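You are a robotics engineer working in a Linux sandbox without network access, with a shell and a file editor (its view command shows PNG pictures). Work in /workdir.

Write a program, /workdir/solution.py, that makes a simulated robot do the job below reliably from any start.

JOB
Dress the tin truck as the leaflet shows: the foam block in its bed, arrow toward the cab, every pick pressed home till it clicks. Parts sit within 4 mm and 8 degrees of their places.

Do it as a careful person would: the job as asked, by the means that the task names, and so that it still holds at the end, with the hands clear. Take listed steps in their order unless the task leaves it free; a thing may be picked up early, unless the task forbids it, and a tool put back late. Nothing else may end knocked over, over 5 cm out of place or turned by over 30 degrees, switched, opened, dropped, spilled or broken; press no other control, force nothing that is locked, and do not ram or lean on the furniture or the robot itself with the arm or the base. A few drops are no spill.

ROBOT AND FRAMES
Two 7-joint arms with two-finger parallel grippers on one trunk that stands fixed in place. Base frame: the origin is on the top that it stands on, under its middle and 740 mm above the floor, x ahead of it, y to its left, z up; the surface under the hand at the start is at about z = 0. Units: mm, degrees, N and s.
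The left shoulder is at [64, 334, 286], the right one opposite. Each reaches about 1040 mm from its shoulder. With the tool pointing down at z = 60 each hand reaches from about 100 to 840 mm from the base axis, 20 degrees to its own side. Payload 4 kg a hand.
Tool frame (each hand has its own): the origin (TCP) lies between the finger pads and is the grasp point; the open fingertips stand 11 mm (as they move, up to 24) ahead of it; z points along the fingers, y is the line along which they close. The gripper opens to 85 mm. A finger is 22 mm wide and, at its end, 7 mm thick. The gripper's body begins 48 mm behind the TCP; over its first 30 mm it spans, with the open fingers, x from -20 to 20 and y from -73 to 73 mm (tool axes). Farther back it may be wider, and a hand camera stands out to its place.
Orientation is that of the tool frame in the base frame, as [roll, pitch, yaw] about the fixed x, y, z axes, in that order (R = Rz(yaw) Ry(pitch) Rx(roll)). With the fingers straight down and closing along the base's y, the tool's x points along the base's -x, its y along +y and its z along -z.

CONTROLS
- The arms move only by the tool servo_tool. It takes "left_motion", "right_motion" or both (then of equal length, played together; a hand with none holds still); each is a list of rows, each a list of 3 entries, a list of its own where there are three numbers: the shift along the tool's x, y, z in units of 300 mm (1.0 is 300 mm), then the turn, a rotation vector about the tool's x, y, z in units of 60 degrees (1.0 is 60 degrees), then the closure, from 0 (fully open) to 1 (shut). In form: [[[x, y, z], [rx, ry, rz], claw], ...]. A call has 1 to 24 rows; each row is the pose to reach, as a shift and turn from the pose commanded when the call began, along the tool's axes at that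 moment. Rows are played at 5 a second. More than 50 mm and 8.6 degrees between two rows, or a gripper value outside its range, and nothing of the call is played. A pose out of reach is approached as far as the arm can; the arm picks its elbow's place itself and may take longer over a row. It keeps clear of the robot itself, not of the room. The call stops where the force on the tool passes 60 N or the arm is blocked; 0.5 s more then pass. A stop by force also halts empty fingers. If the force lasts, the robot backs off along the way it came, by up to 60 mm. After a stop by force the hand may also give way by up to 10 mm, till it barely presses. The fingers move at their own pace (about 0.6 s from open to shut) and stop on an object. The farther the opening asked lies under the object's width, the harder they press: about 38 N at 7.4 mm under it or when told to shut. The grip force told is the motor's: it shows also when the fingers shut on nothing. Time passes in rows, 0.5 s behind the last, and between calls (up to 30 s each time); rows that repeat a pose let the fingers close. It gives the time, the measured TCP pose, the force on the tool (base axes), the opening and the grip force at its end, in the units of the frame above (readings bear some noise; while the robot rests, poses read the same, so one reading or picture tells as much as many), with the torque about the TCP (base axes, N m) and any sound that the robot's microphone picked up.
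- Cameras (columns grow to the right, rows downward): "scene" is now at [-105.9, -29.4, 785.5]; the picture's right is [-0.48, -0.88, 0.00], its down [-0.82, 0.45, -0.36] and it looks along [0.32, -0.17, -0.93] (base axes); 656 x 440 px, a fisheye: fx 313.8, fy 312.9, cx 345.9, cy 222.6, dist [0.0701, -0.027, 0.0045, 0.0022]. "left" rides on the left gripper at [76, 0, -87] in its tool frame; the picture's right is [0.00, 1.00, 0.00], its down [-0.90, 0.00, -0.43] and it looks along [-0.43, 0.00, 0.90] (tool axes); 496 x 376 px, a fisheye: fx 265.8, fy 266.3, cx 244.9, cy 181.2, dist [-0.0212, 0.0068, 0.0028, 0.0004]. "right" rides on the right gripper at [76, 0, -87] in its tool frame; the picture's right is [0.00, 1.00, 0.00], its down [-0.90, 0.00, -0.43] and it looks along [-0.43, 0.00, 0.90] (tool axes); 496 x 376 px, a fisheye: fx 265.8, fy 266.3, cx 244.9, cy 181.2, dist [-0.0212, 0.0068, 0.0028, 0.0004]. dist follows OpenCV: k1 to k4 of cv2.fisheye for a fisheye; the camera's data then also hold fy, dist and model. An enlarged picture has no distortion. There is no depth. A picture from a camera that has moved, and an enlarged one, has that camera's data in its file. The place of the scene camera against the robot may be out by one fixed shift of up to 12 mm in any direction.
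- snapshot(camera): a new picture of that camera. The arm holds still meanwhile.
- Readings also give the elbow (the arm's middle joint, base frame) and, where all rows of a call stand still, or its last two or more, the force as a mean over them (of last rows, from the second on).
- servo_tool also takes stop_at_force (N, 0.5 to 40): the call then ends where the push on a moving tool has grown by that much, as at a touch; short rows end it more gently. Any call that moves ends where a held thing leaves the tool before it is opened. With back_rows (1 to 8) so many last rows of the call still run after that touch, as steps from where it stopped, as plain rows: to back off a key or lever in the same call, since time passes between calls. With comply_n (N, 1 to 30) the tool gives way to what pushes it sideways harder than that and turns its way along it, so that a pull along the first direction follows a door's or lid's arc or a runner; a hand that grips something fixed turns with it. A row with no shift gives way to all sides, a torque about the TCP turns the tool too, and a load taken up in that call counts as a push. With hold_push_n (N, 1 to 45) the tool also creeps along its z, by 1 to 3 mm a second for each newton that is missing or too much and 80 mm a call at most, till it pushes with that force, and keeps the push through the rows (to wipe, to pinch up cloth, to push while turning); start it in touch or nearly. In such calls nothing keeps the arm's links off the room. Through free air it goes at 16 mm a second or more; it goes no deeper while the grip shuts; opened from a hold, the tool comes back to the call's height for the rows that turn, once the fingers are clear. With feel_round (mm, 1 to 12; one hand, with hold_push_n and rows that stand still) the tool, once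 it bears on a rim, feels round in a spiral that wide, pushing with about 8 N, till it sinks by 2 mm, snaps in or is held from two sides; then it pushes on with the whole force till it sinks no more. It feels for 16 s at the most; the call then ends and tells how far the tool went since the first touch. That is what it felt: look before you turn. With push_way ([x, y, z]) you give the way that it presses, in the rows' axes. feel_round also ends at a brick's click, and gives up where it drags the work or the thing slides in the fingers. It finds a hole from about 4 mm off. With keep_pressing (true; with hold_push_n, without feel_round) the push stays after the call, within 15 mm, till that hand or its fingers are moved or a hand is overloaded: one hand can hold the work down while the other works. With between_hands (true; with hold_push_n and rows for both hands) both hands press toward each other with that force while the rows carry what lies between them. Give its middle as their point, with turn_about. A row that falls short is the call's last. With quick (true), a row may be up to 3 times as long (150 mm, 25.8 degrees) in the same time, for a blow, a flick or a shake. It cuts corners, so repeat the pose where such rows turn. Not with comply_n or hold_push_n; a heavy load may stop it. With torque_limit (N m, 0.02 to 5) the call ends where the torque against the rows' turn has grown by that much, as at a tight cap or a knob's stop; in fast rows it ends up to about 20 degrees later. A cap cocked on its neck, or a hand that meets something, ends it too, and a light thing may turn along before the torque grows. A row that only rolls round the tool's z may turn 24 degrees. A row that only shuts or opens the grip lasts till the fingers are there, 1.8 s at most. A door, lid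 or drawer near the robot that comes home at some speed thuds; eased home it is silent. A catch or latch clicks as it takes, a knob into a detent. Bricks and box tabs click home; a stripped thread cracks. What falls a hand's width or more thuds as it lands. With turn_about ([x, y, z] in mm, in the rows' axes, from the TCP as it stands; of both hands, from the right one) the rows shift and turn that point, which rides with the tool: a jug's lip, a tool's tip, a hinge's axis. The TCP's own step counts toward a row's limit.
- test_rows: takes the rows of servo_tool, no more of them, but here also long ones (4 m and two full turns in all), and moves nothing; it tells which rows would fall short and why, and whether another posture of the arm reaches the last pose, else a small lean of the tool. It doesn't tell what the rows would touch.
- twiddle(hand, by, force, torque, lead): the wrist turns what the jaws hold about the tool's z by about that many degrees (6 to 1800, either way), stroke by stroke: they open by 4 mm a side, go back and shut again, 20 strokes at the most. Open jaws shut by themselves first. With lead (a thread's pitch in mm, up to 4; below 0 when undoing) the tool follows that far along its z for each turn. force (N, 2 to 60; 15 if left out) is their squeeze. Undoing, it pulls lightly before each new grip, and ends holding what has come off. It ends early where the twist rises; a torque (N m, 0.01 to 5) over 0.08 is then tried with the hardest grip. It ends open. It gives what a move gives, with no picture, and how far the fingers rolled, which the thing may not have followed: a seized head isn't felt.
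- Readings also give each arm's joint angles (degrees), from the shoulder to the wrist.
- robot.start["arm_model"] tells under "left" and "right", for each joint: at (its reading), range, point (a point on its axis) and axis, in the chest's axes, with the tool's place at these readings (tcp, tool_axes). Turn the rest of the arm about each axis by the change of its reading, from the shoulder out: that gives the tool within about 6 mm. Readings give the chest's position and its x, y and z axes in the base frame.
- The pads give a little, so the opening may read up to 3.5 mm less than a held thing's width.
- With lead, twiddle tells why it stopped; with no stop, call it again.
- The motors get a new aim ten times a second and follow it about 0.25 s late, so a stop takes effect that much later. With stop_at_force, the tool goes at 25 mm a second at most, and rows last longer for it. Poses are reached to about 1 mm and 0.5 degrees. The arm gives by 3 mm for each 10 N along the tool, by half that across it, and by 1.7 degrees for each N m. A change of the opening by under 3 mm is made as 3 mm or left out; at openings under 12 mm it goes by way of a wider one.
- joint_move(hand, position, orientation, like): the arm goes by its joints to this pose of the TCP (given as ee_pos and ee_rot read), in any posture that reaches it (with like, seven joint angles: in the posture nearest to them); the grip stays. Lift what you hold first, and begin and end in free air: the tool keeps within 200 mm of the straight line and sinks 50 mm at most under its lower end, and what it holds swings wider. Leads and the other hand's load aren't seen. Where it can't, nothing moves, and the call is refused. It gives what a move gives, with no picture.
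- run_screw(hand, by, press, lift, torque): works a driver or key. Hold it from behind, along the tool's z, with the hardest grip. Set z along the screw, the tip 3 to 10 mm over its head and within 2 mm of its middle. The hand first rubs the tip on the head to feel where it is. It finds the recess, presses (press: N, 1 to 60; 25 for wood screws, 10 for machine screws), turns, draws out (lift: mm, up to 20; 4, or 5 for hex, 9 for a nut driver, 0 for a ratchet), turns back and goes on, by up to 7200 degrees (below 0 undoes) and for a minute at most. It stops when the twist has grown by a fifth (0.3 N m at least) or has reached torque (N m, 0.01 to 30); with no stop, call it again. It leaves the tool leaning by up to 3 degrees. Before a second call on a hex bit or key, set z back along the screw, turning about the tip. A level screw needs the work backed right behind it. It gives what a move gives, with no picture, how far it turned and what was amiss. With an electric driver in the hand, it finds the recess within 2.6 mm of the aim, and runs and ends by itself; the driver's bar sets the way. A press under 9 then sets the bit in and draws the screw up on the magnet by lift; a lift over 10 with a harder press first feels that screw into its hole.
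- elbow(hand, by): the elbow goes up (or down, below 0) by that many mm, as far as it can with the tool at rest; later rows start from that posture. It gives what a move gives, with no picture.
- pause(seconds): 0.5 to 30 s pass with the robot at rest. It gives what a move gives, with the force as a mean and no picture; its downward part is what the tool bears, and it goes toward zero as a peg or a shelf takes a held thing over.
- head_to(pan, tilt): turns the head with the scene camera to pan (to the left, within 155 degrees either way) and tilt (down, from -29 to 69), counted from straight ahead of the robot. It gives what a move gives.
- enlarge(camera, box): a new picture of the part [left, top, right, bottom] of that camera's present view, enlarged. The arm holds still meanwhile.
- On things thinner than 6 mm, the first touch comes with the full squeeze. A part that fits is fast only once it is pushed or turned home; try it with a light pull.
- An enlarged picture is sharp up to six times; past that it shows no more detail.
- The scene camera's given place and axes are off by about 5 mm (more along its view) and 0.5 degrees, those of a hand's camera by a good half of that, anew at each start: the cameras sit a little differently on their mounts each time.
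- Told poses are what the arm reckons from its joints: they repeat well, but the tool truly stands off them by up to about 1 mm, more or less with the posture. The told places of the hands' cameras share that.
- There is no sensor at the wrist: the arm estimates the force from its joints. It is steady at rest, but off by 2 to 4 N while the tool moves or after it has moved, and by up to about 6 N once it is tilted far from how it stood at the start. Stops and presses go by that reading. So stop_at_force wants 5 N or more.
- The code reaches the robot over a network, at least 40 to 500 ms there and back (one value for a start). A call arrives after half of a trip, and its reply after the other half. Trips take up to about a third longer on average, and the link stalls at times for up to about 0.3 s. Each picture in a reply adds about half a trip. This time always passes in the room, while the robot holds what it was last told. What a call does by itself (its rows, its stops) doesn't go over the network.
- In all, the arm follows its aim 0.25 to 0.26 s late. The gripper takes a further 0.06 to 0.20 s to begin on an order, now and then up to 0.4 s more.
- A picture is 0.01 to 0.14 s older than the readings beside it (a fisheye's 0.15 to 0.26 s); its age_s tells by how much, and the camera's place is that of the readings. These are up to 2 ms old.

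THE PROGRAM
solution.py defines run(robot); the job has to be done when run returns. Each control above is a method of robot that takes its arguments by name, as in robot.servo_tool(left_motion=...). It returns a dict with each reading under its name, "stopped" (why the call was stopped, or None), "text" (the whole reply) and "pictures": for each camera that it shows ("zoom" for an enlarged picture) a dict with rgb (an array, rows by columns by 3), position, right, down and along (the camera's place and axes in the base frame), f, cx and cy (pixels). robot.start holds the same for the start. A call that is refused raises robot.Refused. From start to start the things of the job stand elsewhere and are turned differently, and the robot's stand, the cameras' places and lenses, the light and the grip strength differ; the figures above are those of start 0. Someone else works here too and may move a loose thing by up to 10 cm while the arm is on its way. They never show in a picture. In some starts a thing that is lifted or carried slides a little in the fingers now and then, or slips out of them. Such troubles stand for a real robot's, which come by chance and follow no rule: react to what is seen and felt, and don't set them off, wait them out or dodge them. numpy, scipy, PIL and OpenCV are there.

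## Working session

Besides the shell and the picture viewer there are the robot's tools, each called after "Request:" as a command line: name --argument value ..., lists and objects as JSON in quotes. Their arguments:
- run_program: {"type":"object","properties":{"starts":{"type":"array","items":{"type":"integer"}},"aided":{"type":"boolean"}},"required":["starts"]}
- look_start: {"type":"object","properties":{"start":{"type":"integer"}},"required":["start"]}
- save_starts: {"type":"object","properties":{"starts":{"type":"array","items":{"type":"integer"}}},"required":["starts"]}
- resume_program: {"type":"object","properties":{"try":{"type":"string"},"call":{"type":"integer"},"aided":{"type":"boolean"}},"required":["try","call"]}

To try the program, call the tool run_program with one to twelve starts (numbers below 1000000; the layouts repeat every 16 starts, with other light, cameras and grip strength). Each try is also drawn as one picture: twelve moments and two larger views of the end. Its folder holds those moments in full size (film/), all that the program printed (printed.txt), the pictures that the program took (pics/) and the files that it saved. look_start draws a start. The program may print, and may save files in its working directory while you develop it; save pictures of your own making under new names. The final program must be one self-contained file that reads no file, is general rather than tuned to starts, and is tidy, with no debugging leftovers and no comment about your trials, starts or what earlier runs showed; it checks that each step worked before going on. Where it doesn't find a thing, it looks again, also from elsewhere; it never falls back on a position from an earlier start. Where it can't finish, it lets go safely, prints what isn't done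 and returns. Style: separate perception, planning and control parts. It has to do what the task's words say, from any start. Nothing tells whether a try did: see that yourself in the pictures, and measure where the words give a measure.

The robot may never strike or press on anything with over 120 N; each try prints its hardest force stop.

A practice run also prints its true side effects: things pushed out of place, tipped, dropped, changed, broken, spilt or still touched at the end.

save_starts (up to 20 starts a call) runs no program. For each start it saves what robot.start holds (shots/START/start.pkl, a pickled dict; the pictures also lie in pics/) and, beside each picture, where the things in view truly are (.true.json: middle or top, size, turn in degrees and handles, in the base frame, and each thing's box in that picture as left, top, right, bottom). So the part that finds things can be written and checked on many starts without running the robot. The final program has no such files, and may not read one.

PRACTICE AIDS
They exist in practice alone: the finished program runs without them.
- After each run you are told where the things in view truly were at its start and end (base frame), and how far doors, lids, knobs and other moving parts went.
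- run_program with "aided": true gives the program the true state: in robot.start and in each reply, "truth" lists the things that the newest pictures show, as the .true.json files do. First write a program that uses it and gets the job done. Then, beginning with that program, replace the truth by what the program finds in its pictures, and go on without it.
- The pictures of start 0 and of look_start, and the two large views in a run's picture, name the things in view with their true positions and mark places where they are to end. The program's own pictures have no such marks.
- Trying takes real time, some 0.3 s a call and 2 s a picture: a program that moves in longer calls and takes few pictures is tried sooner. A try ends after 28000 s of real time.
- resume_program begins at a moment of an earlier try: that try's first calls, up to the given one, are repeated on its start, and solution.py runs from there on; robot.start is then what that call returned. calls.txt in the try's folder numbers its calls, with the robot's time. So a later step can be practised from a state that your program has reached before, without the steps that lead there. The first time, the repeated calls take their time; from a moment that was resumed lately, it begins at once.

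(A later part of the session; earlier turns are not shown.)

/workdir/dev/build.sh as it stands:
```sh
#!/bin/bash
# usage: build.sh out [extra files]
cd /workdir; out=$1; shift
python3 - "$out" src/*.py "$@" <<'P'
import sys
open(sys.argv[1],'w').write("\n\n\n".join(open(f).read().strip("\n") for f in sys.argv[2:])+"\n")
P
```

Request:
run_program --starts '[101,110,111]' --aided true

```text
start 101: the program ran to its end; ended at 1819 s after 748 calls; force stops 0; side effects: none; picture: runs/041_start101/film.png
truly, at the start (base frame, mm): bare tin truck middle [247.0, -160.0, 124.0], turned 90.0 degrees; floral foam block middle [508.0, -574.0, 56.0], turned -4.0 degrees; orange blossom pick middle [380.0, -394.0, 23.0], turned -2.0 degrees; orange blossom pick middle [579.0, -113.0, 23.0], turned 62.0 degrees; purple blossom pick middle [544.0, -359.0, 23.0], turned -171.0 degrees; purple blossom pick middle [481.0, 239.0, 23.0], turned -41.0 degrees; yellow blossom pick middle [567.0, -224.0, 23.0], turned 115.0 degrees; short red leaf pick middle [245.0, -755.0, 6.0], turned -52.0 degrees; short red leaf pick middle [329.0, 122.0, 6.0], turned 101.0 degrees; tall green leaf pick middle [210.0, -535.0, 6.0], turned 164.0 degrees; tall green leaf pick middle [595.0, -426.0, 5.0], turned 58.0 degrees; pink pumpkin pick middle [372.0, -550.0, 51.0], turned 90.0 degrees; cream pumpkin pick middle [597.0, 59.0, 26.0], turned -5.0 degrees; black sign pick middle [297.0, -550.0, 69.0], turned 90.0 degrees; bare truck rear wheels middle [248.0, -302.0, 40.0], turned to -0.0 degrees (shut 0.0, open 360.0); square pick rack middle [335.0, -550.0, 17.0], turned 90.0 degrees
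truly, at the end (base frame, mm): bare tin truck middle [247.0, -170.0, 124.0], turned 90.0 degrees; floral foam block middle [249.0, -301.0, 102.0], turned 90.0 degrees; orange blossom pick middle [204.0, -323.0, 138.0], turned -135.0 degrees; orange blossom pick middle [294.0, -271.0, 138.0], turned -149.0 degrees; purple blossom pick middle [294.0, -323.0, 138.0], turned 175.0 degrees; purple blossom pick middle [204.0, -271.0, 138.0], turned 76.0 degrees; yellow blossom pick middle [250.0, -369.0, 138.0], turned -23.0 degrees; short red leaf pick middle [293.0, -367.0, 175.0], turned 90.0 degrees; short red leaf pick middle [207.0, -367.0, 175.0], turned 89.0 degrees; tall green leaf pick middle [294.0, -232.0, 196.0], turned -90.0 degrees; tall green leaf pick middle [204.0, -232.0, 196.0], turned 89.0 degrees; pink pumpkin pick middle [249.0, -251.0, 176.0], turned 31.0 degrees; cream pumpkin pick middle [249.0, -315.0, 173.0], turned 170.0 degrees; black sign pick middle [237.0, -284.0, 193.0], turned -90.0 degrees; square pick rack middle [335.0, -550.0, 17.0], turned 90.0 degrees; truck leaflet middle [34.0, -621.0, 133.0], turned 90.0 degrees
truly, parts that move: bare truck rear wheels turns from 0 (shut) to 360 (open) degrees: -0 at the start, -14.9 to -0 on the way, -14.5 at the end; bare truck front wheels turns from 0 (shut) to 360 (open) degrees: -0 at the start, -14.8 to -0 on the way, -14.5 at the end
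home 12 t 1819 cpu 133 mem 357 pics 141

start 110: the program ran to its end; ended at 1703 s after 781 calls; force stops 0; side effects: none; picture: runs/041_start110/film.png
truly, at the start (base frame, mm): bare tin truck middle [345.0, -143.0, 124.0], turned 90.0 degrees; floral foam block middle [518.0, -527.0, 56.0], turned -139.0 degrees; orange blossom pick middle [553.0, -363.0, 23.0], turned -8.0 degrees; orange blossom pick middle [515.0, 184.0, 23.0], turned 140.0 degrees; purple blossom pick middle [261.0, -701.0, 23.0], turned -95.0 degrees; purple blossom pick middle [593.0, -161.0, 23.0], turned 4.0 degrees; yellow blossom pick middle [587.0, -7.0, 23.0], turned -78.0 degrees; short red leaf pick middle [315.0, -332.0, 6.0], turned 107.0 degrees; short red leaf pick middle [461.0, -82.0, 6.0], turned -176.0 degrees; tall green leaf pick middle [297.0, -475.0, 99.0], turned 14.0 degrees; tall green leaf pick middle [217.0, -639.0, 6.0], turned -11.0 degrees; pink pumpkin pick middle [360.0, -696.0, 27.0], turned 3.0 degrees; cream pumpkin pick middle [589.0, -275.0, 26.0], turned 112.0 degrees; black sign pick middle [297.0, -550.0, 69.0], turned 90.0 degrees; bare truck front wheels middle [345.0, -10.0, 40.0], turned to -0.0 degrees (shut 0.0, open 360.0); truck leaflet middle [46.0, -657.0, 133.0], turned 92.0 degrees
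truly, at the end (base frame, mm): bare tin truck middle [345.0, -133.0, 124.0], turned 90.0 degrees; floral foam block middle [345.0, -264.0, 102.0], turned 91.0 degrees; orange blossom pick middle [389.0, -233.0, 138.0], turned 106.0 degrees; orange blossom pick middle [300.0, -286.0, 138.0], turned -111.0 degrees; purple blossom pick middle [390.0, -285.0, 138.0], turned -110.0 degrees; purple blossom pick middle [299.0, -234.0, 138.0], turned -173.0 degrees; yellow blossom pick middle [346.0, -332.0, 138.0], turned 64.0 degrees; short red leaf pick middle [303.0, -330.0, 175.0], turned 89.0 degrees; short red leaf pick middle [389.0, -329.0, 175.0], turned -88.0 degrees; tall green leaf pick middle [299.0, -195.0, 196.0], turned 92.0 degrees; tall green leaf pick middle [389.0, -194.0, 196.0], turned 90.0 degrees; pink pumpkin pick middle [344.0, -214.0, 176.0], turned 132.0 degrees; cream pumpkin pick middle [345.0, -278.0, 173.0], turned 135.0 degrees; black sign pick middle [332.0, -247.0, 193.0], turned 91.0 degrees; square pick rack middle [333.0, -542.0, 17.0], turned 88.0 degrees; truck leaflet middle [46.0, -657.0, 133.0], turned 92.0 degrees
truly, parts that move: bare truck front wheels turns from 0 (shut) to 360 (open) degrees: -0 at the start, -2.9 to 116.8 on the way, 13.2 at the end; bare truck rear wheels turns from 0 (shut) to 360 (open) degrees: -0 at the start, -2.9 to 117.3 on the way, 13.1 at the end
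1336 setback: the fingers missed the pick
home 12 t 1703 cpu 141 mem 381 pics 150

start 111: the program ran to its end; ended at 1831 s after 866 calls; force stops 0; side effects: none; picture: runs/041_start111/film.png
truly, at the start (base frame, mm): bare tin truck middle [295.0, -142.0, 124.0], turned 90.0 degrees; floral foam block middle [416.0, -474.0, 56.0], turned 177.0 degrees; orange blossom pick middle [473.0, -654.0, 23.0], turned -136.0 degrees; orange blossom pick middle [550.0, -131.0, 23.0], turned 70.0 degrees; purple blossom pick middle [286.0, -415.0, 23.0], turned 5.0 degrees; purple blossom pick middle [528.0, -294.0, 23.0], turned 131.0 degrees; yellow blossom pick middle [453.0, -351.0, 23.0], turned -42.0 degrees; short red leaf pick middle [274.0, -659.0, 78.0], turned 91.0 degrees; short red leaf pick middle [515.0, 34.0, 6.0], turned -160.0 degrees; tall green leaf pick middle [323.0, -728.0, 6.0], turned -110.0 degrees; tall green leaf pick middle [195.0, -398.0, 6.0], turned 27.0 degrees; pink pumpkin pick middle [249.0, -732.0, 28.0], turned 31.0 degrees; cream pumpkin pick middle [538.0, 222.0, 26.0], turned -89.0 degrees; black sign pick middle [197.0, -586.0, 69.0], turned 91.0 degrees; long pick rack middle [441.0, -24.0, 17.0], turned 90.0 degrees; truck leaflet middle [25.0, -656.0, 133.0], turned 93.0 degrees
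truly, at the end (base frame, mm): bare tin truck middle [295.0, -152.0, 124.0], turned 90.0 degrees; floral foam block middle [294.0, -284.0, 102.0], turned 90.0 degrees; orange blossom pick middle [339.0, -254.0, 138.0], turned 43.0 degrees; orange blossom pick middle [249.0, -306.0, 138.0], turned -92.0 degrees; purple blossom pick middle [249.0, -254.0, 138.0], turned 73.0 degrees; purple blossom pick middle [339.0, -306.0, 138.0], turned 74.0 degrees; yellow blossom pick middle [294.0, -352.0, 138.0], turned -67.0 degrees; short red leaf pick middle [251.0, -350.0, 175.0], turned 89.0 degrees; short red leaf pick middle [337.0, -350.0, 175.0], turned -90.0 degrees; tall green leaf pick middle [249.0, -215.0, 196.0], turned -90.0 degrees; tall green leaf pick middle [339.0, -215.0, 196.0], turned -90.0 degrees; pink pumpkin pick middle [294.0, -234.0, 176.0], turned -131.0 degrees; cream pumpkin pick middle [294.0, -298.0, 173.0], turned -160.0 degrees; black sign pick middle [282.0, -267.0, 193.0], turned -90.0 degrees; square pick rack middle [231.0, -586.0, 17.0], turned 89.0 degrees; truck leaflet middle [25.0, -656.0, 133.0], turned 93.0 degrees
truly, parts that move: bare truck front wheels turns from 0 (shut) to 360 (open) degrees: -0 at the start, -14.9 to 0.2 on the way, -14.2 at the end; bare truck rear wheels turns from 0 (shut) to 360 (open) degrees: -0 at the start, -14.9 to 0.2 on the way, -14.2 at the end
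149 setback: the hand met something over the foam
317 setback: the orange blossom has slipped out of the fingers
854 setback: the purple blossom missed its hole
866 setback: the grip does not lead to the hole
1536 setback: the fingers missed the pick
home 12 t 1830 cpu 134 mem 380 pics 167
```

```bash
cd /workdir; f=runs/041_start111/log.txt; n=$(grep -n "met something over the foam" $f | head -1 | cut -d: -f1); sed -n "$((n-22)),$((n+22))p" $f | cut -c1-220; echo ......; n=$(grep -n "missed its hole" $f | head -1 | cut -d: -f1); sed -n "$((n-45)),$((n+45))p" $f | cut -c1-200
```

```text
  17.4 #9 p3   joint_move left [16.  4. -8. 84. -6. 92. 91.] [25.  4.  1. 85. -6. 92. 92.] None None
  21.3 #10 p3   joint_move left [ 19.   2. -16.  87.  -6. 101. 145.] [ 34.   1.   0.  88.  -6. 101. 146.] None None
  51.7 #36 p19  = survey () cpu6
  51.7 #36 p19  calibrate right
  51.7 #36 p19   look_at_foam (right)
  63.7 #38 p19    joint_move right [  0.  -1.   8. 108.  10.  67. -56.] [ -7.  -1.  -0. 108.  10.  67. -56.] None None
  63.7 #39 p20   = look_at_foam () 
  81.5 #46 p23   = calibrate ([[ 416.5 -474.     0.5] z[  0   0 100] x[-100    5    0]],0.14) 
  81.5 #46 p23  search (orange blossom,orange blossom,purple blossom,purple blossom,yellow blossom,cream pumpkin,pink pumpkin,red leaf,red leaf,green leaf,green leaf,sign) ()
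  81.5 #46 p23   = find (<purple blossom [ 529. -294.   21.] ax[ 67 -75  -3] s0.77 sp3.6 err[ 1.3  0.1 -1.5] dt2(t90)>,<yellow blossom [ 454. -351.   20.] ax[-75  66  -5] s0.76 sp3.3 err[ 0.8  0.4 -3.1] dt3(t90)>,<purple
  81.5 #46 p23   look_aslant [ 234.7 -585.3   90. ] [-1. -0.  0.]
 117.3 #49 p24   = look_aslant  
 117.3 #49 p24   = find (<sign [ 196. -587.   70.] ax[  1   1 100] s0.70 sp2.3 err[-1.3 -0.6  0.7] dt1(t0) dyaw1>) 
 117.3 #49 p24 load_foam
 117.3 #49 p24  look_at_foam (right)
 122.3 #51 p25  = look_at_foam () 
 122.3 #51 p25  look_at_bed right
 132.5 #56 p27   = fit_truck ([[ 295.9 -143.7    0. ] z[  0   0 100] x[  1 100   0]],0.11) 
 132.5 #56 p27  take right
 134.6 #57 p27     . r [ 301.3 -322.8  256.6] F [ 0.  -0.5  1.4] gap 62.0 0.0  
 143.6 #61 p28   = foam_in_view [[ 416.3 -473.7    0.3] z[  0   0 100] x[-100    5    0]] 
 148.0 #63 p28     . r [ 417.2 -474.7  122.7] F [-2.5 -0.9  0.7] gap 62.5 0.2 stopped in row 2 (right hand): FORCE 
 149.4 #64 p28  !! take the hand met something over the foam
 149.4 #64 p28 !! load_foam the hand met something over the foam
 149.4 #64 p28 PRINT setback: the hand met something over the foam
 149.4 #64 p28 load_foam
 149.4 #64 p28  look_at_foam (right)
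 161.3 #74 p34  = look_at_foam () 
 161.3 #74 p34  look_at_bed right
 175.3 #80 p36   = fit_truck ([[ 294.4 -143.5    0. ] z[  0   0 100] x[  0 100   0]],0.13) 
 175.3 #80 p36  take right
 186.0 #84 p37   = foam_in_view [[ 485.6 -449.3    0.1] z[  0   0 100] x[-100    7    0]] 
 190.2 #86 p37     . r [ 485.  -450.2  112.3] F [ 0.2 -1.   0.7] gap 62.0 0.1  
 192.4 #87 p37     . r [ 485.1 -450.2  112.8] F [ 0.  -0.7  3.3] gap 27.2 12.1  
 194.1 #88 p37  = take [[  0.3   0.4 112.2] z[   0    1 -100] x[-100    0    0]] 
 194.1 #88 p37  lower right [[  0.3   0.4 112.2] z[   0    1 -100] x[-100    0    0]]
 203.9 #92 p37   measure_grip right [[  0.3   0.4 112.2] z[   0    1 -100] x[-100    0    0]]
 203.9 #93 p38    = foam_in_view [[ 292.8 -299.5  150.6] z[  0   0 100] x[ -1 100   0]] 
 203.9 #93 p38   = measure_grip [[  0.6  -0.6 112.5] z[   0    1 -100] x[-100    0    0]] 
 209.6 #95 p38     . r [ 295.3 -273.8  224.5] F [-0.1 -1.7  0.2] gap 26.5 10.0  
 213.0 #96 p38     . r [ 295.1 -274.1  166.3] F [-0.5 -0.1 -0.4] gap 26.5 9.8  
 215.3 #97 p38     . r [ 295.3 -274.3  159.1] F [-0.8 -1.4  1. ] gap 26.5 9.7 stopped in row 6 (right hand): FORCE 
 216.9 #98 p38    . r [ 295.4 -274.3  159.1] F [-0.4 -1.5  0.3] gap 62.0 0.1  
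 218.3 #99 p38  look_at_foam (right)
 222.1 #102 p39  = look_at_foam () 
......
 707.3 #332 p80     . l [ 316.4 -119.6  331.5] F [2.3 3.6 0.8] gap 44.5 17.8  
 708.9 #333 p80     . r [ 357.2 -157.5  314.3] F [ 0.7  0.  -0.4] gap 18.0 0.1  
 710.9 #334 p80  hand_over <stem z-20 lean-90 bite10.0 op22>
 713.5 #335 p80     . r [ 378.7 -196.6  360.9] F [1.2 0.7 0.4] gap 22.0 0.0  
 713.5 #335 p80   park right
 742.7 #343 p80   measure
 742.7 #345 p82    inhand <purple blossom [ 332. -136.  316.] ax[-17  33  93] s0.76 sp1.4 err[ 0.4  0.6 -0.6] dt2(t20)> [ 0.9 -0.1 -3. ] [ 5.2  3.7 -0.1]
 742.7 #345 p82   = measure <purple blossom [ 332. -136.  316.] ax[-17  33  93] s0.76 sp1.4 err[ 0.4  0.6 -0.6] dt2(t20)> 
 746.1 #346 p82     . r [ 349.7 -179.2  305.2] F [ 1.5 -1.2  2.5] gap 22.0 0.1  
 748.4 #347 p82     . r [ 341.5 -157.5  296.3] F [1.  0.1 2.4] gap 22.0 0.0  
 750.0 #348 p82     . r [ 341.3 -157.5  296.3] F [-0.2  0.   2.3] gap 4.8 21.0  
 751.5 #349 p82     . l [ 329.7 -122.3  340. ] F [0.2 1.  0.9] gap 54.8 0.1  
 753.5 #350 p82  hand_over <head z20 lean18 bite9.0 op59>
 756.1 #351 p82     . l [329.5 -81.3 390. ] F [0.  1.4 0.5] gap 58.8 0.0  
 758.6 #353 p82   measure
 758.6 #355 p84    inhand <purple blossom [ 332. -134.  319.] ax[-3 31 95] s0.66 sp1.4 err[0.9 1.3 0.1] dt-2(t20)> [-2.5  1.   1.3] [-0.7  4.1  1.9]
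 758.6 #355 p84   = measure <purple blossom [ 332. -134.  319.] ax[-3 31 95] s0.66 sp1.4 err[0.9 1.3 0.1] dt-2(t20)> 
 762.1 #356 p84     . l [ 332.4 -108.   361. ] F [1.3 1.4 2. ] gap 58.8 0.0  
 764.4 #357 p84     . l [ 331.4 -122.7  340.8] F [2.4 0.5 1.2] gap 58.8 0.1  
 766.0 #358 p84     . l [ 331.8 -122.5  341.3] F [0.7 1.  2.5] gap 44.0 18.9  
 767.7 #359 p84     . r [ 337.5 -157.2  298.3] F [ 0.3 -1.1  2.6] gap 18.0 0.0  
 769.8 #360 p84  show 3
 793.8 #369 p85   follow_foam True [-0.8  0.5 -0.5] -0.0 [ 295.3 -274.8   46.8]
 793.8 #369 p85   truth [('bare tin ', [295.0, -144.0, 124.0], 90.0, 0), ('floral fo', [296.0, -275.0, 102.0], 90.0, 0)]
 793.8 #369 p85  = show True 
 793.8 #369 p85  measure
 793.8 #371 p87   inhand <purple blossom [ 162. -222.  236.] ax[ -6   5 100] s0.76 sp1.5 err[-0.7  2.1 -0.2] dt2(t2)> [-1.   0.9 -1.8] [ 1.5 -4.3 -0.1]
 793.8 #371 p87  = measure <purple blossom [ 162. -222.  236.] ax[ -6   5 100] s0.76 sp1.5 err[-0.7  2.1 -0.2] dt2(t2)> 
 793.8 #371 p87  insert 3
 793.8 #371 p87   park right
 816.1 #378 p87     . l [ 252.3 -245.   206.2] F [-2.8  1.1 -0.4] gap 43.5 18.5  
 817.5 #379 p87     . l [ 251.9 -245.1  198.3] F [-0.8 -0.2  0.3] gap 43.5 18.5  
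 820.9 #380 p87     . l [ 251.9 -245.7  193.8] F [-1.5  0.8  0.8] gap 43.5 18.6 stopped in row 13 (left hand): FORCE 
 823.3 #382 p87     . l [ 254.8 -244.7  198.2] F [-0.6  0.4 -0.2] gap 43.5 17.8  
 826.6 #383 p87     . l [ 254.8 -245.2  193.9] F [-0.8  0.8  1.1] gap 43.5 18.4 stopped in row 12 (left hand): FORCE 
 829.1 #385 p87     . l [ 249.2 -245.5  198.2] F [-0.9  0.6  0.3] gap 43.5 18.8  
 832.5 #386 p87     . l [ 249.5 -245.8  193.8] F [-1.1  2.   1.3] gap 43.5 18.3 stopped in row 13 (left hand): FORCE 
 834.8 #388 p87     . l [ 251.7 -242.6  199.6] F [-1.   0.3 -0.9] gap 43.5 18.8  
 837.9 #389 p87     . l [ 251.2 -242.7  193.9] F [-1.4  0.9  1.1] gap 43.5 18.2 stopped in row 11 (left hand): FORCE 
 840.3 #391 p87     . l [ 251.2 -246.9  198.4] F [-1.   1.7 -1.1] gap 43.5 18.0  
 843.3 #392 p87     . l [ 252.4 -247.7  193.8] F [0.4 0.  0.5] gap 43.5 18.5 stopped in row 11 (left hand): FORCE 
 846.2 #394 p87   look_at_foam (right)
 846.2 #394 p87    park left
 854.5 #397 p87    joint_move right [-12.   1.  -7.  96.  -7.  91. 141.] [ -5.   1.  -0.  96.  -7.  91. 141.] None None
 854.5 #398 p88   = look_at_foam () 
 854.5 #398 p88  !! insert the purple blossom missed its hole
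 854.5 #398 p88 !! plant the purple blossom missed its hole
 854.5 #398 p88 PRINT setback: the purple blossom missed its hole
 854.5 #398 p88 plant 3
 854.5 #398 p88  put_down
 863.1 #400 p88     . l [300.8 250.6  43.9] F [-3.7  1.8 -1. ] gap 43.5 18.9  
 864.5 #401 p88     . l [300.8 250.6  43.8] F [-3.6  1.9 -0.8] gap 55.5 0.1  
 866.5 #402 p88 !! plant the grip does not lead to the hole
 866.5 #402 p88 PRINT setback: the grip does not lead to the hole
 866.5 #402 p88 plant 3
 866.5 #402 p88  examine <purple blossom [290. 250.  22.] ax[100   3   0] s0.00 sp9.0 err[-51.   -2.7 -12.5] dt-90(t180)>
 882.0 #409 p90   = find (<purple blossom [342. 254.  36.] ax[   2    1 -100] s0.66 sp1.6 err[0.8 0.6 0.5] dt-1(t180)>) 
 882.0 #409 p90  = examine (<purple blossom [342. 254.  36.] ax[   2    1 -100] s0.66 sp1.6 err[0.8 0.6 0.5] dt-1(t180)>,()) 
 882.0 #409 p90  = best_taking <left <stem z-20 lean-125 bite10.0 op22> c1.5 dep[0. 0. 0.]> 
 882.0 #409 p90  take <purple blossom [342. 254.  36.] ax[   2    1 -100] s0.66 sp1.6 err[0.8 0.6 0.5] dt-1(t180)> <left <stem z-20 lean-125 bite10.0 op22> c1.5 dep[0. 0. 0.]> ()
 886.1 #410 p90     . l [330.4 256.3 157.9] F [-0.4  0.3 -0.9] gap 22.5 0.0  
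 897.0 #414 p90   aim_again left <purple blossom [342. 254.  36.] ax[   2    1 -100] s0.66 sp1.6 err[0.8 0.6 0.5] dt-1(t180)> <stem z-20 lean-125 bite10.0 op22> ()
 897.0 #415 p91   = aim_again [[348.6 244.7  70.6] z[-52  63 -58] x[ 39 -43 -82]] 
 899.7 #416 p91     . l [361.7 229.2  85.7] F [-2.1  0.1 -0.8] gap 22.5 0.0  
 901.9 #417 p91     . l [348.3 244.6  70. ] F [-2.1 -0.1 -1. ] gap 22.5 0.1  
 903.3 #418 p91     . l [348.3 244.5  70.1] F [-1.9 -0.2 -0.7] gap 5.2 21.5  
 907.3 #419 p91     . l [348.5 244.2 140.4] F [-1.7 -0.2 -0.6] gap 5.2 21.2  
 907.3 #419 p91  hand_over <head z20 lean28 bite9.0 op59>
 909.7 #420 p91     . r [ 335.7 -315.5  361.4] F [ 1.  -0.9  1.3] gap 59.5 0.1  
 918.4 #424 p91   measure
 918.4 #426 p93    inhand <purple blossom [ 328. -120.  333.] ax[ 17 -94 -31] s0.68 sp1.4 err[-0.4 -1.1  0.4] dt2(t106)> [ 0.8 -0.3  1.3] [-1.8 -1.4 -1.6]
 918.4 #426 p93   = measure <purple blossom [ 328. -120.  333.] ax[ 17 -94 -31] s0.68 sp1.4 err[-0.4 -1.1  0.4] dt2(t106)> 
 921.7 #427 p93     . r [ 339.4 -166.8  335.1] F [ 2.1 -1.3  3. ] gap 59.5 0.0  
 923.9 #428 p93     . r [ 332.2 -143.7  332.1] F [ 0.9 -0.7  2. ] gap 59.5 0.0  
 925.9 #429 p93     . r [ 333.2 -143.9  331.7] F [ 1.7 -0.3  2.4] gap 44.0 18.8  
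 927.3 #430 p93     . l [314.6 -89.7 351.3] F [ 2.7  0.9 -0.6] gap 18.0 0.0  
 929.3 #431 p93  show 3
 943.5 #436 p93   joint_move right [ 11.   4.   9. 122. -20.  84. -15.] [  5.   4.   1. 122. -20.  84. -16.] None None
 945.5 #437 p93   joint_move right [ 12.   0.   9. 123. -18.  80. -33.] [  3.   1.  -0. 123. -18.  79. -34.] None None
 955.2 #441 p94   follow_foam True [ 0.6  0.  -0.2] -0.2 [ 295.2 -278.4   46.6]
 955.2 #441 p94   truth [('bare tin ', [295.0, -146.0, 124.0], 90.0, 0), ('floral fo', [296.0, -277.0, 102.0], 90.0, 0)]
 955.2 #441 p94  = show True 
 955.2 #441 p94  measure
 955.2 #443 p96   inhand <purple blossom [ 205. -225.  236.] ax[  4  -3 100] s0.72 sp1.1 err[-0.1 -0.6 -0.1] dt-0(t3)> [-0.1  0.1 -1.5] [-0.2 -2.3  0. ]
 955.2 #443 p96  = measure <purple blossom [ 205. -225.  236.] ax[  4  -3 100] s0.72 sp1.1 err[-0.1 -0.6 -0.1] dt-0(t3)> 
 955.2 #443 p96  insert 3
 962.6 #446 p96     . r [ 255.8 -250.6  204.6] F [-0.6 -2.   0.2] gap 44.0 18.2  
 964.0 #447 p96     . r [ 255.6 -250.5  196.7] F [-0.6  0.2  0.7] gap 44.0 18.7  
 968.8 #448 p96     . r [ 255.3 -250.5  183.2] F [-0.1 -0.1  0.8] gap 44.0 18.6  
 970.6 #449 p96     . r [ 256.  -250.1  175.6] F [-0.2 -0.3  0.5] gap 44.0 18.6  
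 970.6 #449 p96  = insert <ins yaw22 short11 c4.7> 
```

```bash
cd /workdir; cat src/72_foam.py
```

```text
# =============================================================================
# The job: the foam block
# =============================================================================

RIDGE_GRIPS = np.array([shift(112 * Z) @ turn(Z, roll) @ turn(Y, lean) @ turn(X, 180)
                        for roll in (0, 180) for lean in (0, -12, 12)])
RIDGE_WIDTH, RIDGE_OPENING, RIDGE_SQUEEZE = 38, 62, 22
OVER_BED = np.array([-25.0, 0, 105])
FOAM_BALLS = np.vstack([grid(np.linspace(-66, 66, 7), np.linspace(-38.5, 38.5, 4), [15, 42, 70], [15]),
                        grid(np.linspace(-24, 66, 5), [0], [95], [18])])


class Loader:
    """Puts the foam into the truck's bed."""

    def __init__(self, arms, scene, pilot, lookout):
        self.arms, self.scene, self.pilot, self.lookout = arms, scene, pilot, lookout

    def hides_rim(self):
        foam = self.scene.frames["foam"]
        return foam[2, 3] > BED_FLOOR[2] - 8 and apart(foam, self.scene.bed())[0] < 150

    def in_bed(self):
        """Whether the foam stands on the bed's floor, mid-way and arrow ahead.

        If it is farther aside than the bed allows, the truck has moved with it.
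        """
        foam = inverse(self.scene.bed()) @ self.scene.frames["foam"]
        return (abs(foam[2, 3]) < 6 and angle_between(foam[:3, 2], Z) < 4 and foam[0, 0] > 0.9
                and not 3.5 < abs(foam[1, 3]) < BED_PLAY + 2)

    def in_the_way(self):
        """The loose picks that the foam would touch on its way down into the bed."""
        way = place_balls(self.scene.bed() @ shift([OVER_BED, 100 * Z, 50 * Z]), FOAM_BALLS).reshape(-1, 4)
        return [pick for pick in self.scene.loose if pick.balls[:, 2].max() > 90 and ball_room(pick.balls, way) < 8]

    def choose_grip(self, hand):
        world, start = self.scene.world().without("foam"), self.arms.joints(hand)
        ends = np.array([self.scene.frames["foam"], self.scene.bed()])
        tools = shift(np.outer([0, 60, 130], Z)) @ (ends @ RIDGE_GRIPS[:, None])[:, :, None]
        good, joints = reachable(world, hand, tools)
        room = world.room(place_balls(tools, hand_balls(RIDGE_OPENING))).min((1, 2))
        costs = (effort(start, joints[:, 0, 2]) + effort(joints[:, 0, 2], joints[:, 1, 2]) + np.maximum(0, 15 - room)
                 + 0.3 * angle_between(RIDGE_GRIPS[:, :3, 2], -Z) + posture_cost(joints).max((1, 2))
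                 + np.where(good.all((1, 2)) & (room > 1), 0, np.inf))
        if not np.isfinite(costs.min()):
            raise NoWay("no way to carry the foam")
        return RIDGE_GRIPS[costs.argmin()]

    def foam_in_view(self, hand, foam, reach):
        """The foam's frame as the hand's camera sees it from near by, or None."""
        width = min(1.0, self.arms.gap(hand) / RIDGE_WIDTH)
        picture = self.arms.close_up(hand, place(squashed(foam, width), HOLES), 20)
        rings = find_rings(picture, squashed(foam, width), reach)
        if len(rings) < 4:
            return None
        foam, miss = fit_foam(picture, rings, foam, (20, 20, 5, 2, 10, 5), width)
        return foam if miss < 0.8 else None

    def take(self, hand):
        """Lift the foam by its ridge; gives the tool's pose in the foam's frame."""
        arms, grip = self.arms, self.choose_grip(hand)
        arms.set_gap(hand, RIDGE_OPENING)
        self.pilot.go(hand, self.scene.frames["foam"] @ grip @ shift(-70 * Z))
        foam = self.foam_in_view(hand, self.scene.frames["foam"], 10)
        if foam is None:
            raise Setback("the foam is not where it was seen")
        if arms.slide(hand, foam @ grip @ shift(-40 * Z)) or arms.slide(hand, foam @ grip, stop_at_force=12):
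            arms.slide(hand, foam @ grip @ shift(-70 * Z))
            raise Setback("the hand met something over the foam")
        grip = inverse(foam) @ arms.tool(hand)
        if not RIDGE_SQUEEZE + 1 < arms.set_gap(hand, RIDGE_SQUEEZE) < RIDGE_WIDTH + 3:
            self.let_go(hand)
            raise Setback("the fingers missed the foam's ridge")
        del self.scene.frames["foam"]
        arms.load[hand] = place_balls(inverse(grip), FOAM_BALLS)
        arms.slide(hand, shift(50 * Z) @ arms.tool(hand), row_mm=12)
        return grip

    def let_go(self, hand):
        self.arms.set_gap(hand, RIDGE_OPENING)
        self.arms.load[hand] = np.zeros((0, 4))
        self.arms.slide(hand, shift(70 * Z) @ self.arms.tool(hand))

    def holds(self, hand):
        return self.arms.gap(hand) > RIDGE_SQUEEZE + 1

    def measure_grip(self, hand, grip):
        tool = self.arms.tool(hand)
        foam = self.foam_in_view(hand, tool @ inverse(grip), 12) if self.holds(hand) else None
        if foam is None:
            raise Setback("the foam has slipped")
        return inverse(foam) @ tool

    def lower(self, hand, grip):
        """Lower the foam into the bed, feeling for the rim."""
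        arms, bed = self.arms, self.scene.bed()
        self.pilot.go(hand, bed @ shift(OVER_BED) @ grip)
        for aside in (0 * X, -2 * X, 2 * X, -3 * Y, 3 * Y):
            grip = self.measure_grip(hand, grip)
            arms.slide(hand, bed @ shift(aside - 4 * X + 100 * Z) @ grip, bed @ shift(aside + 88 * Z) @ grip, row_mm=10)
            if not arms.slide(hand, bed @ shift(aside + 66 * Z) @ grip, row_mm=2, stop_at_force=7):
                arms.slide(hand, bed @ shift(8 * Z) @ grip, row_mm=5, stop_at_force=12)
                arms.slide(hand, bed @ shift(-3 * Z) @ grip, row_mm=2, stop_at_force=7)
                if (arms.tool(hand) @ inverse(grip))[2, 3] < bed[2, 3] + 12:
                    return
            arms.slide(hand, bed @ shift(aside + 100 * Z) @ grip, row_mm=10)
        raise Setback("the foam does not go into the bed")

    def load(self, hand):
        """One go at it. If that fails, the foam is set down where it was taken."""
        origin = self.scene.frames["foam"]
        grip = self.take(hand)
        try:
            self.lower(hand, grip)
        except Setback:
            if self.holds(hand):
                self.pilot.go(hand, shift(50 * Z) @ origin @ grip)
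                self.arms.slide(hand, shift(-3 * Z) @ origin @ grip, stop_at_force=7)
            raise
        finally:
            self.scene.frames["foam"] = self.arms.tool(hand) @ inverse(grip) if self.holds(hand) else origin
            self.let_go(hand)
```

```bash
cd /workdir; dev/build.sh solution.py; cmp solution.py tmp/final.py && echo same; wc -l solution.py; grep -n "_log\|pickle\|open(" solution.py | head
```

```text
same
3076 solution.py
```

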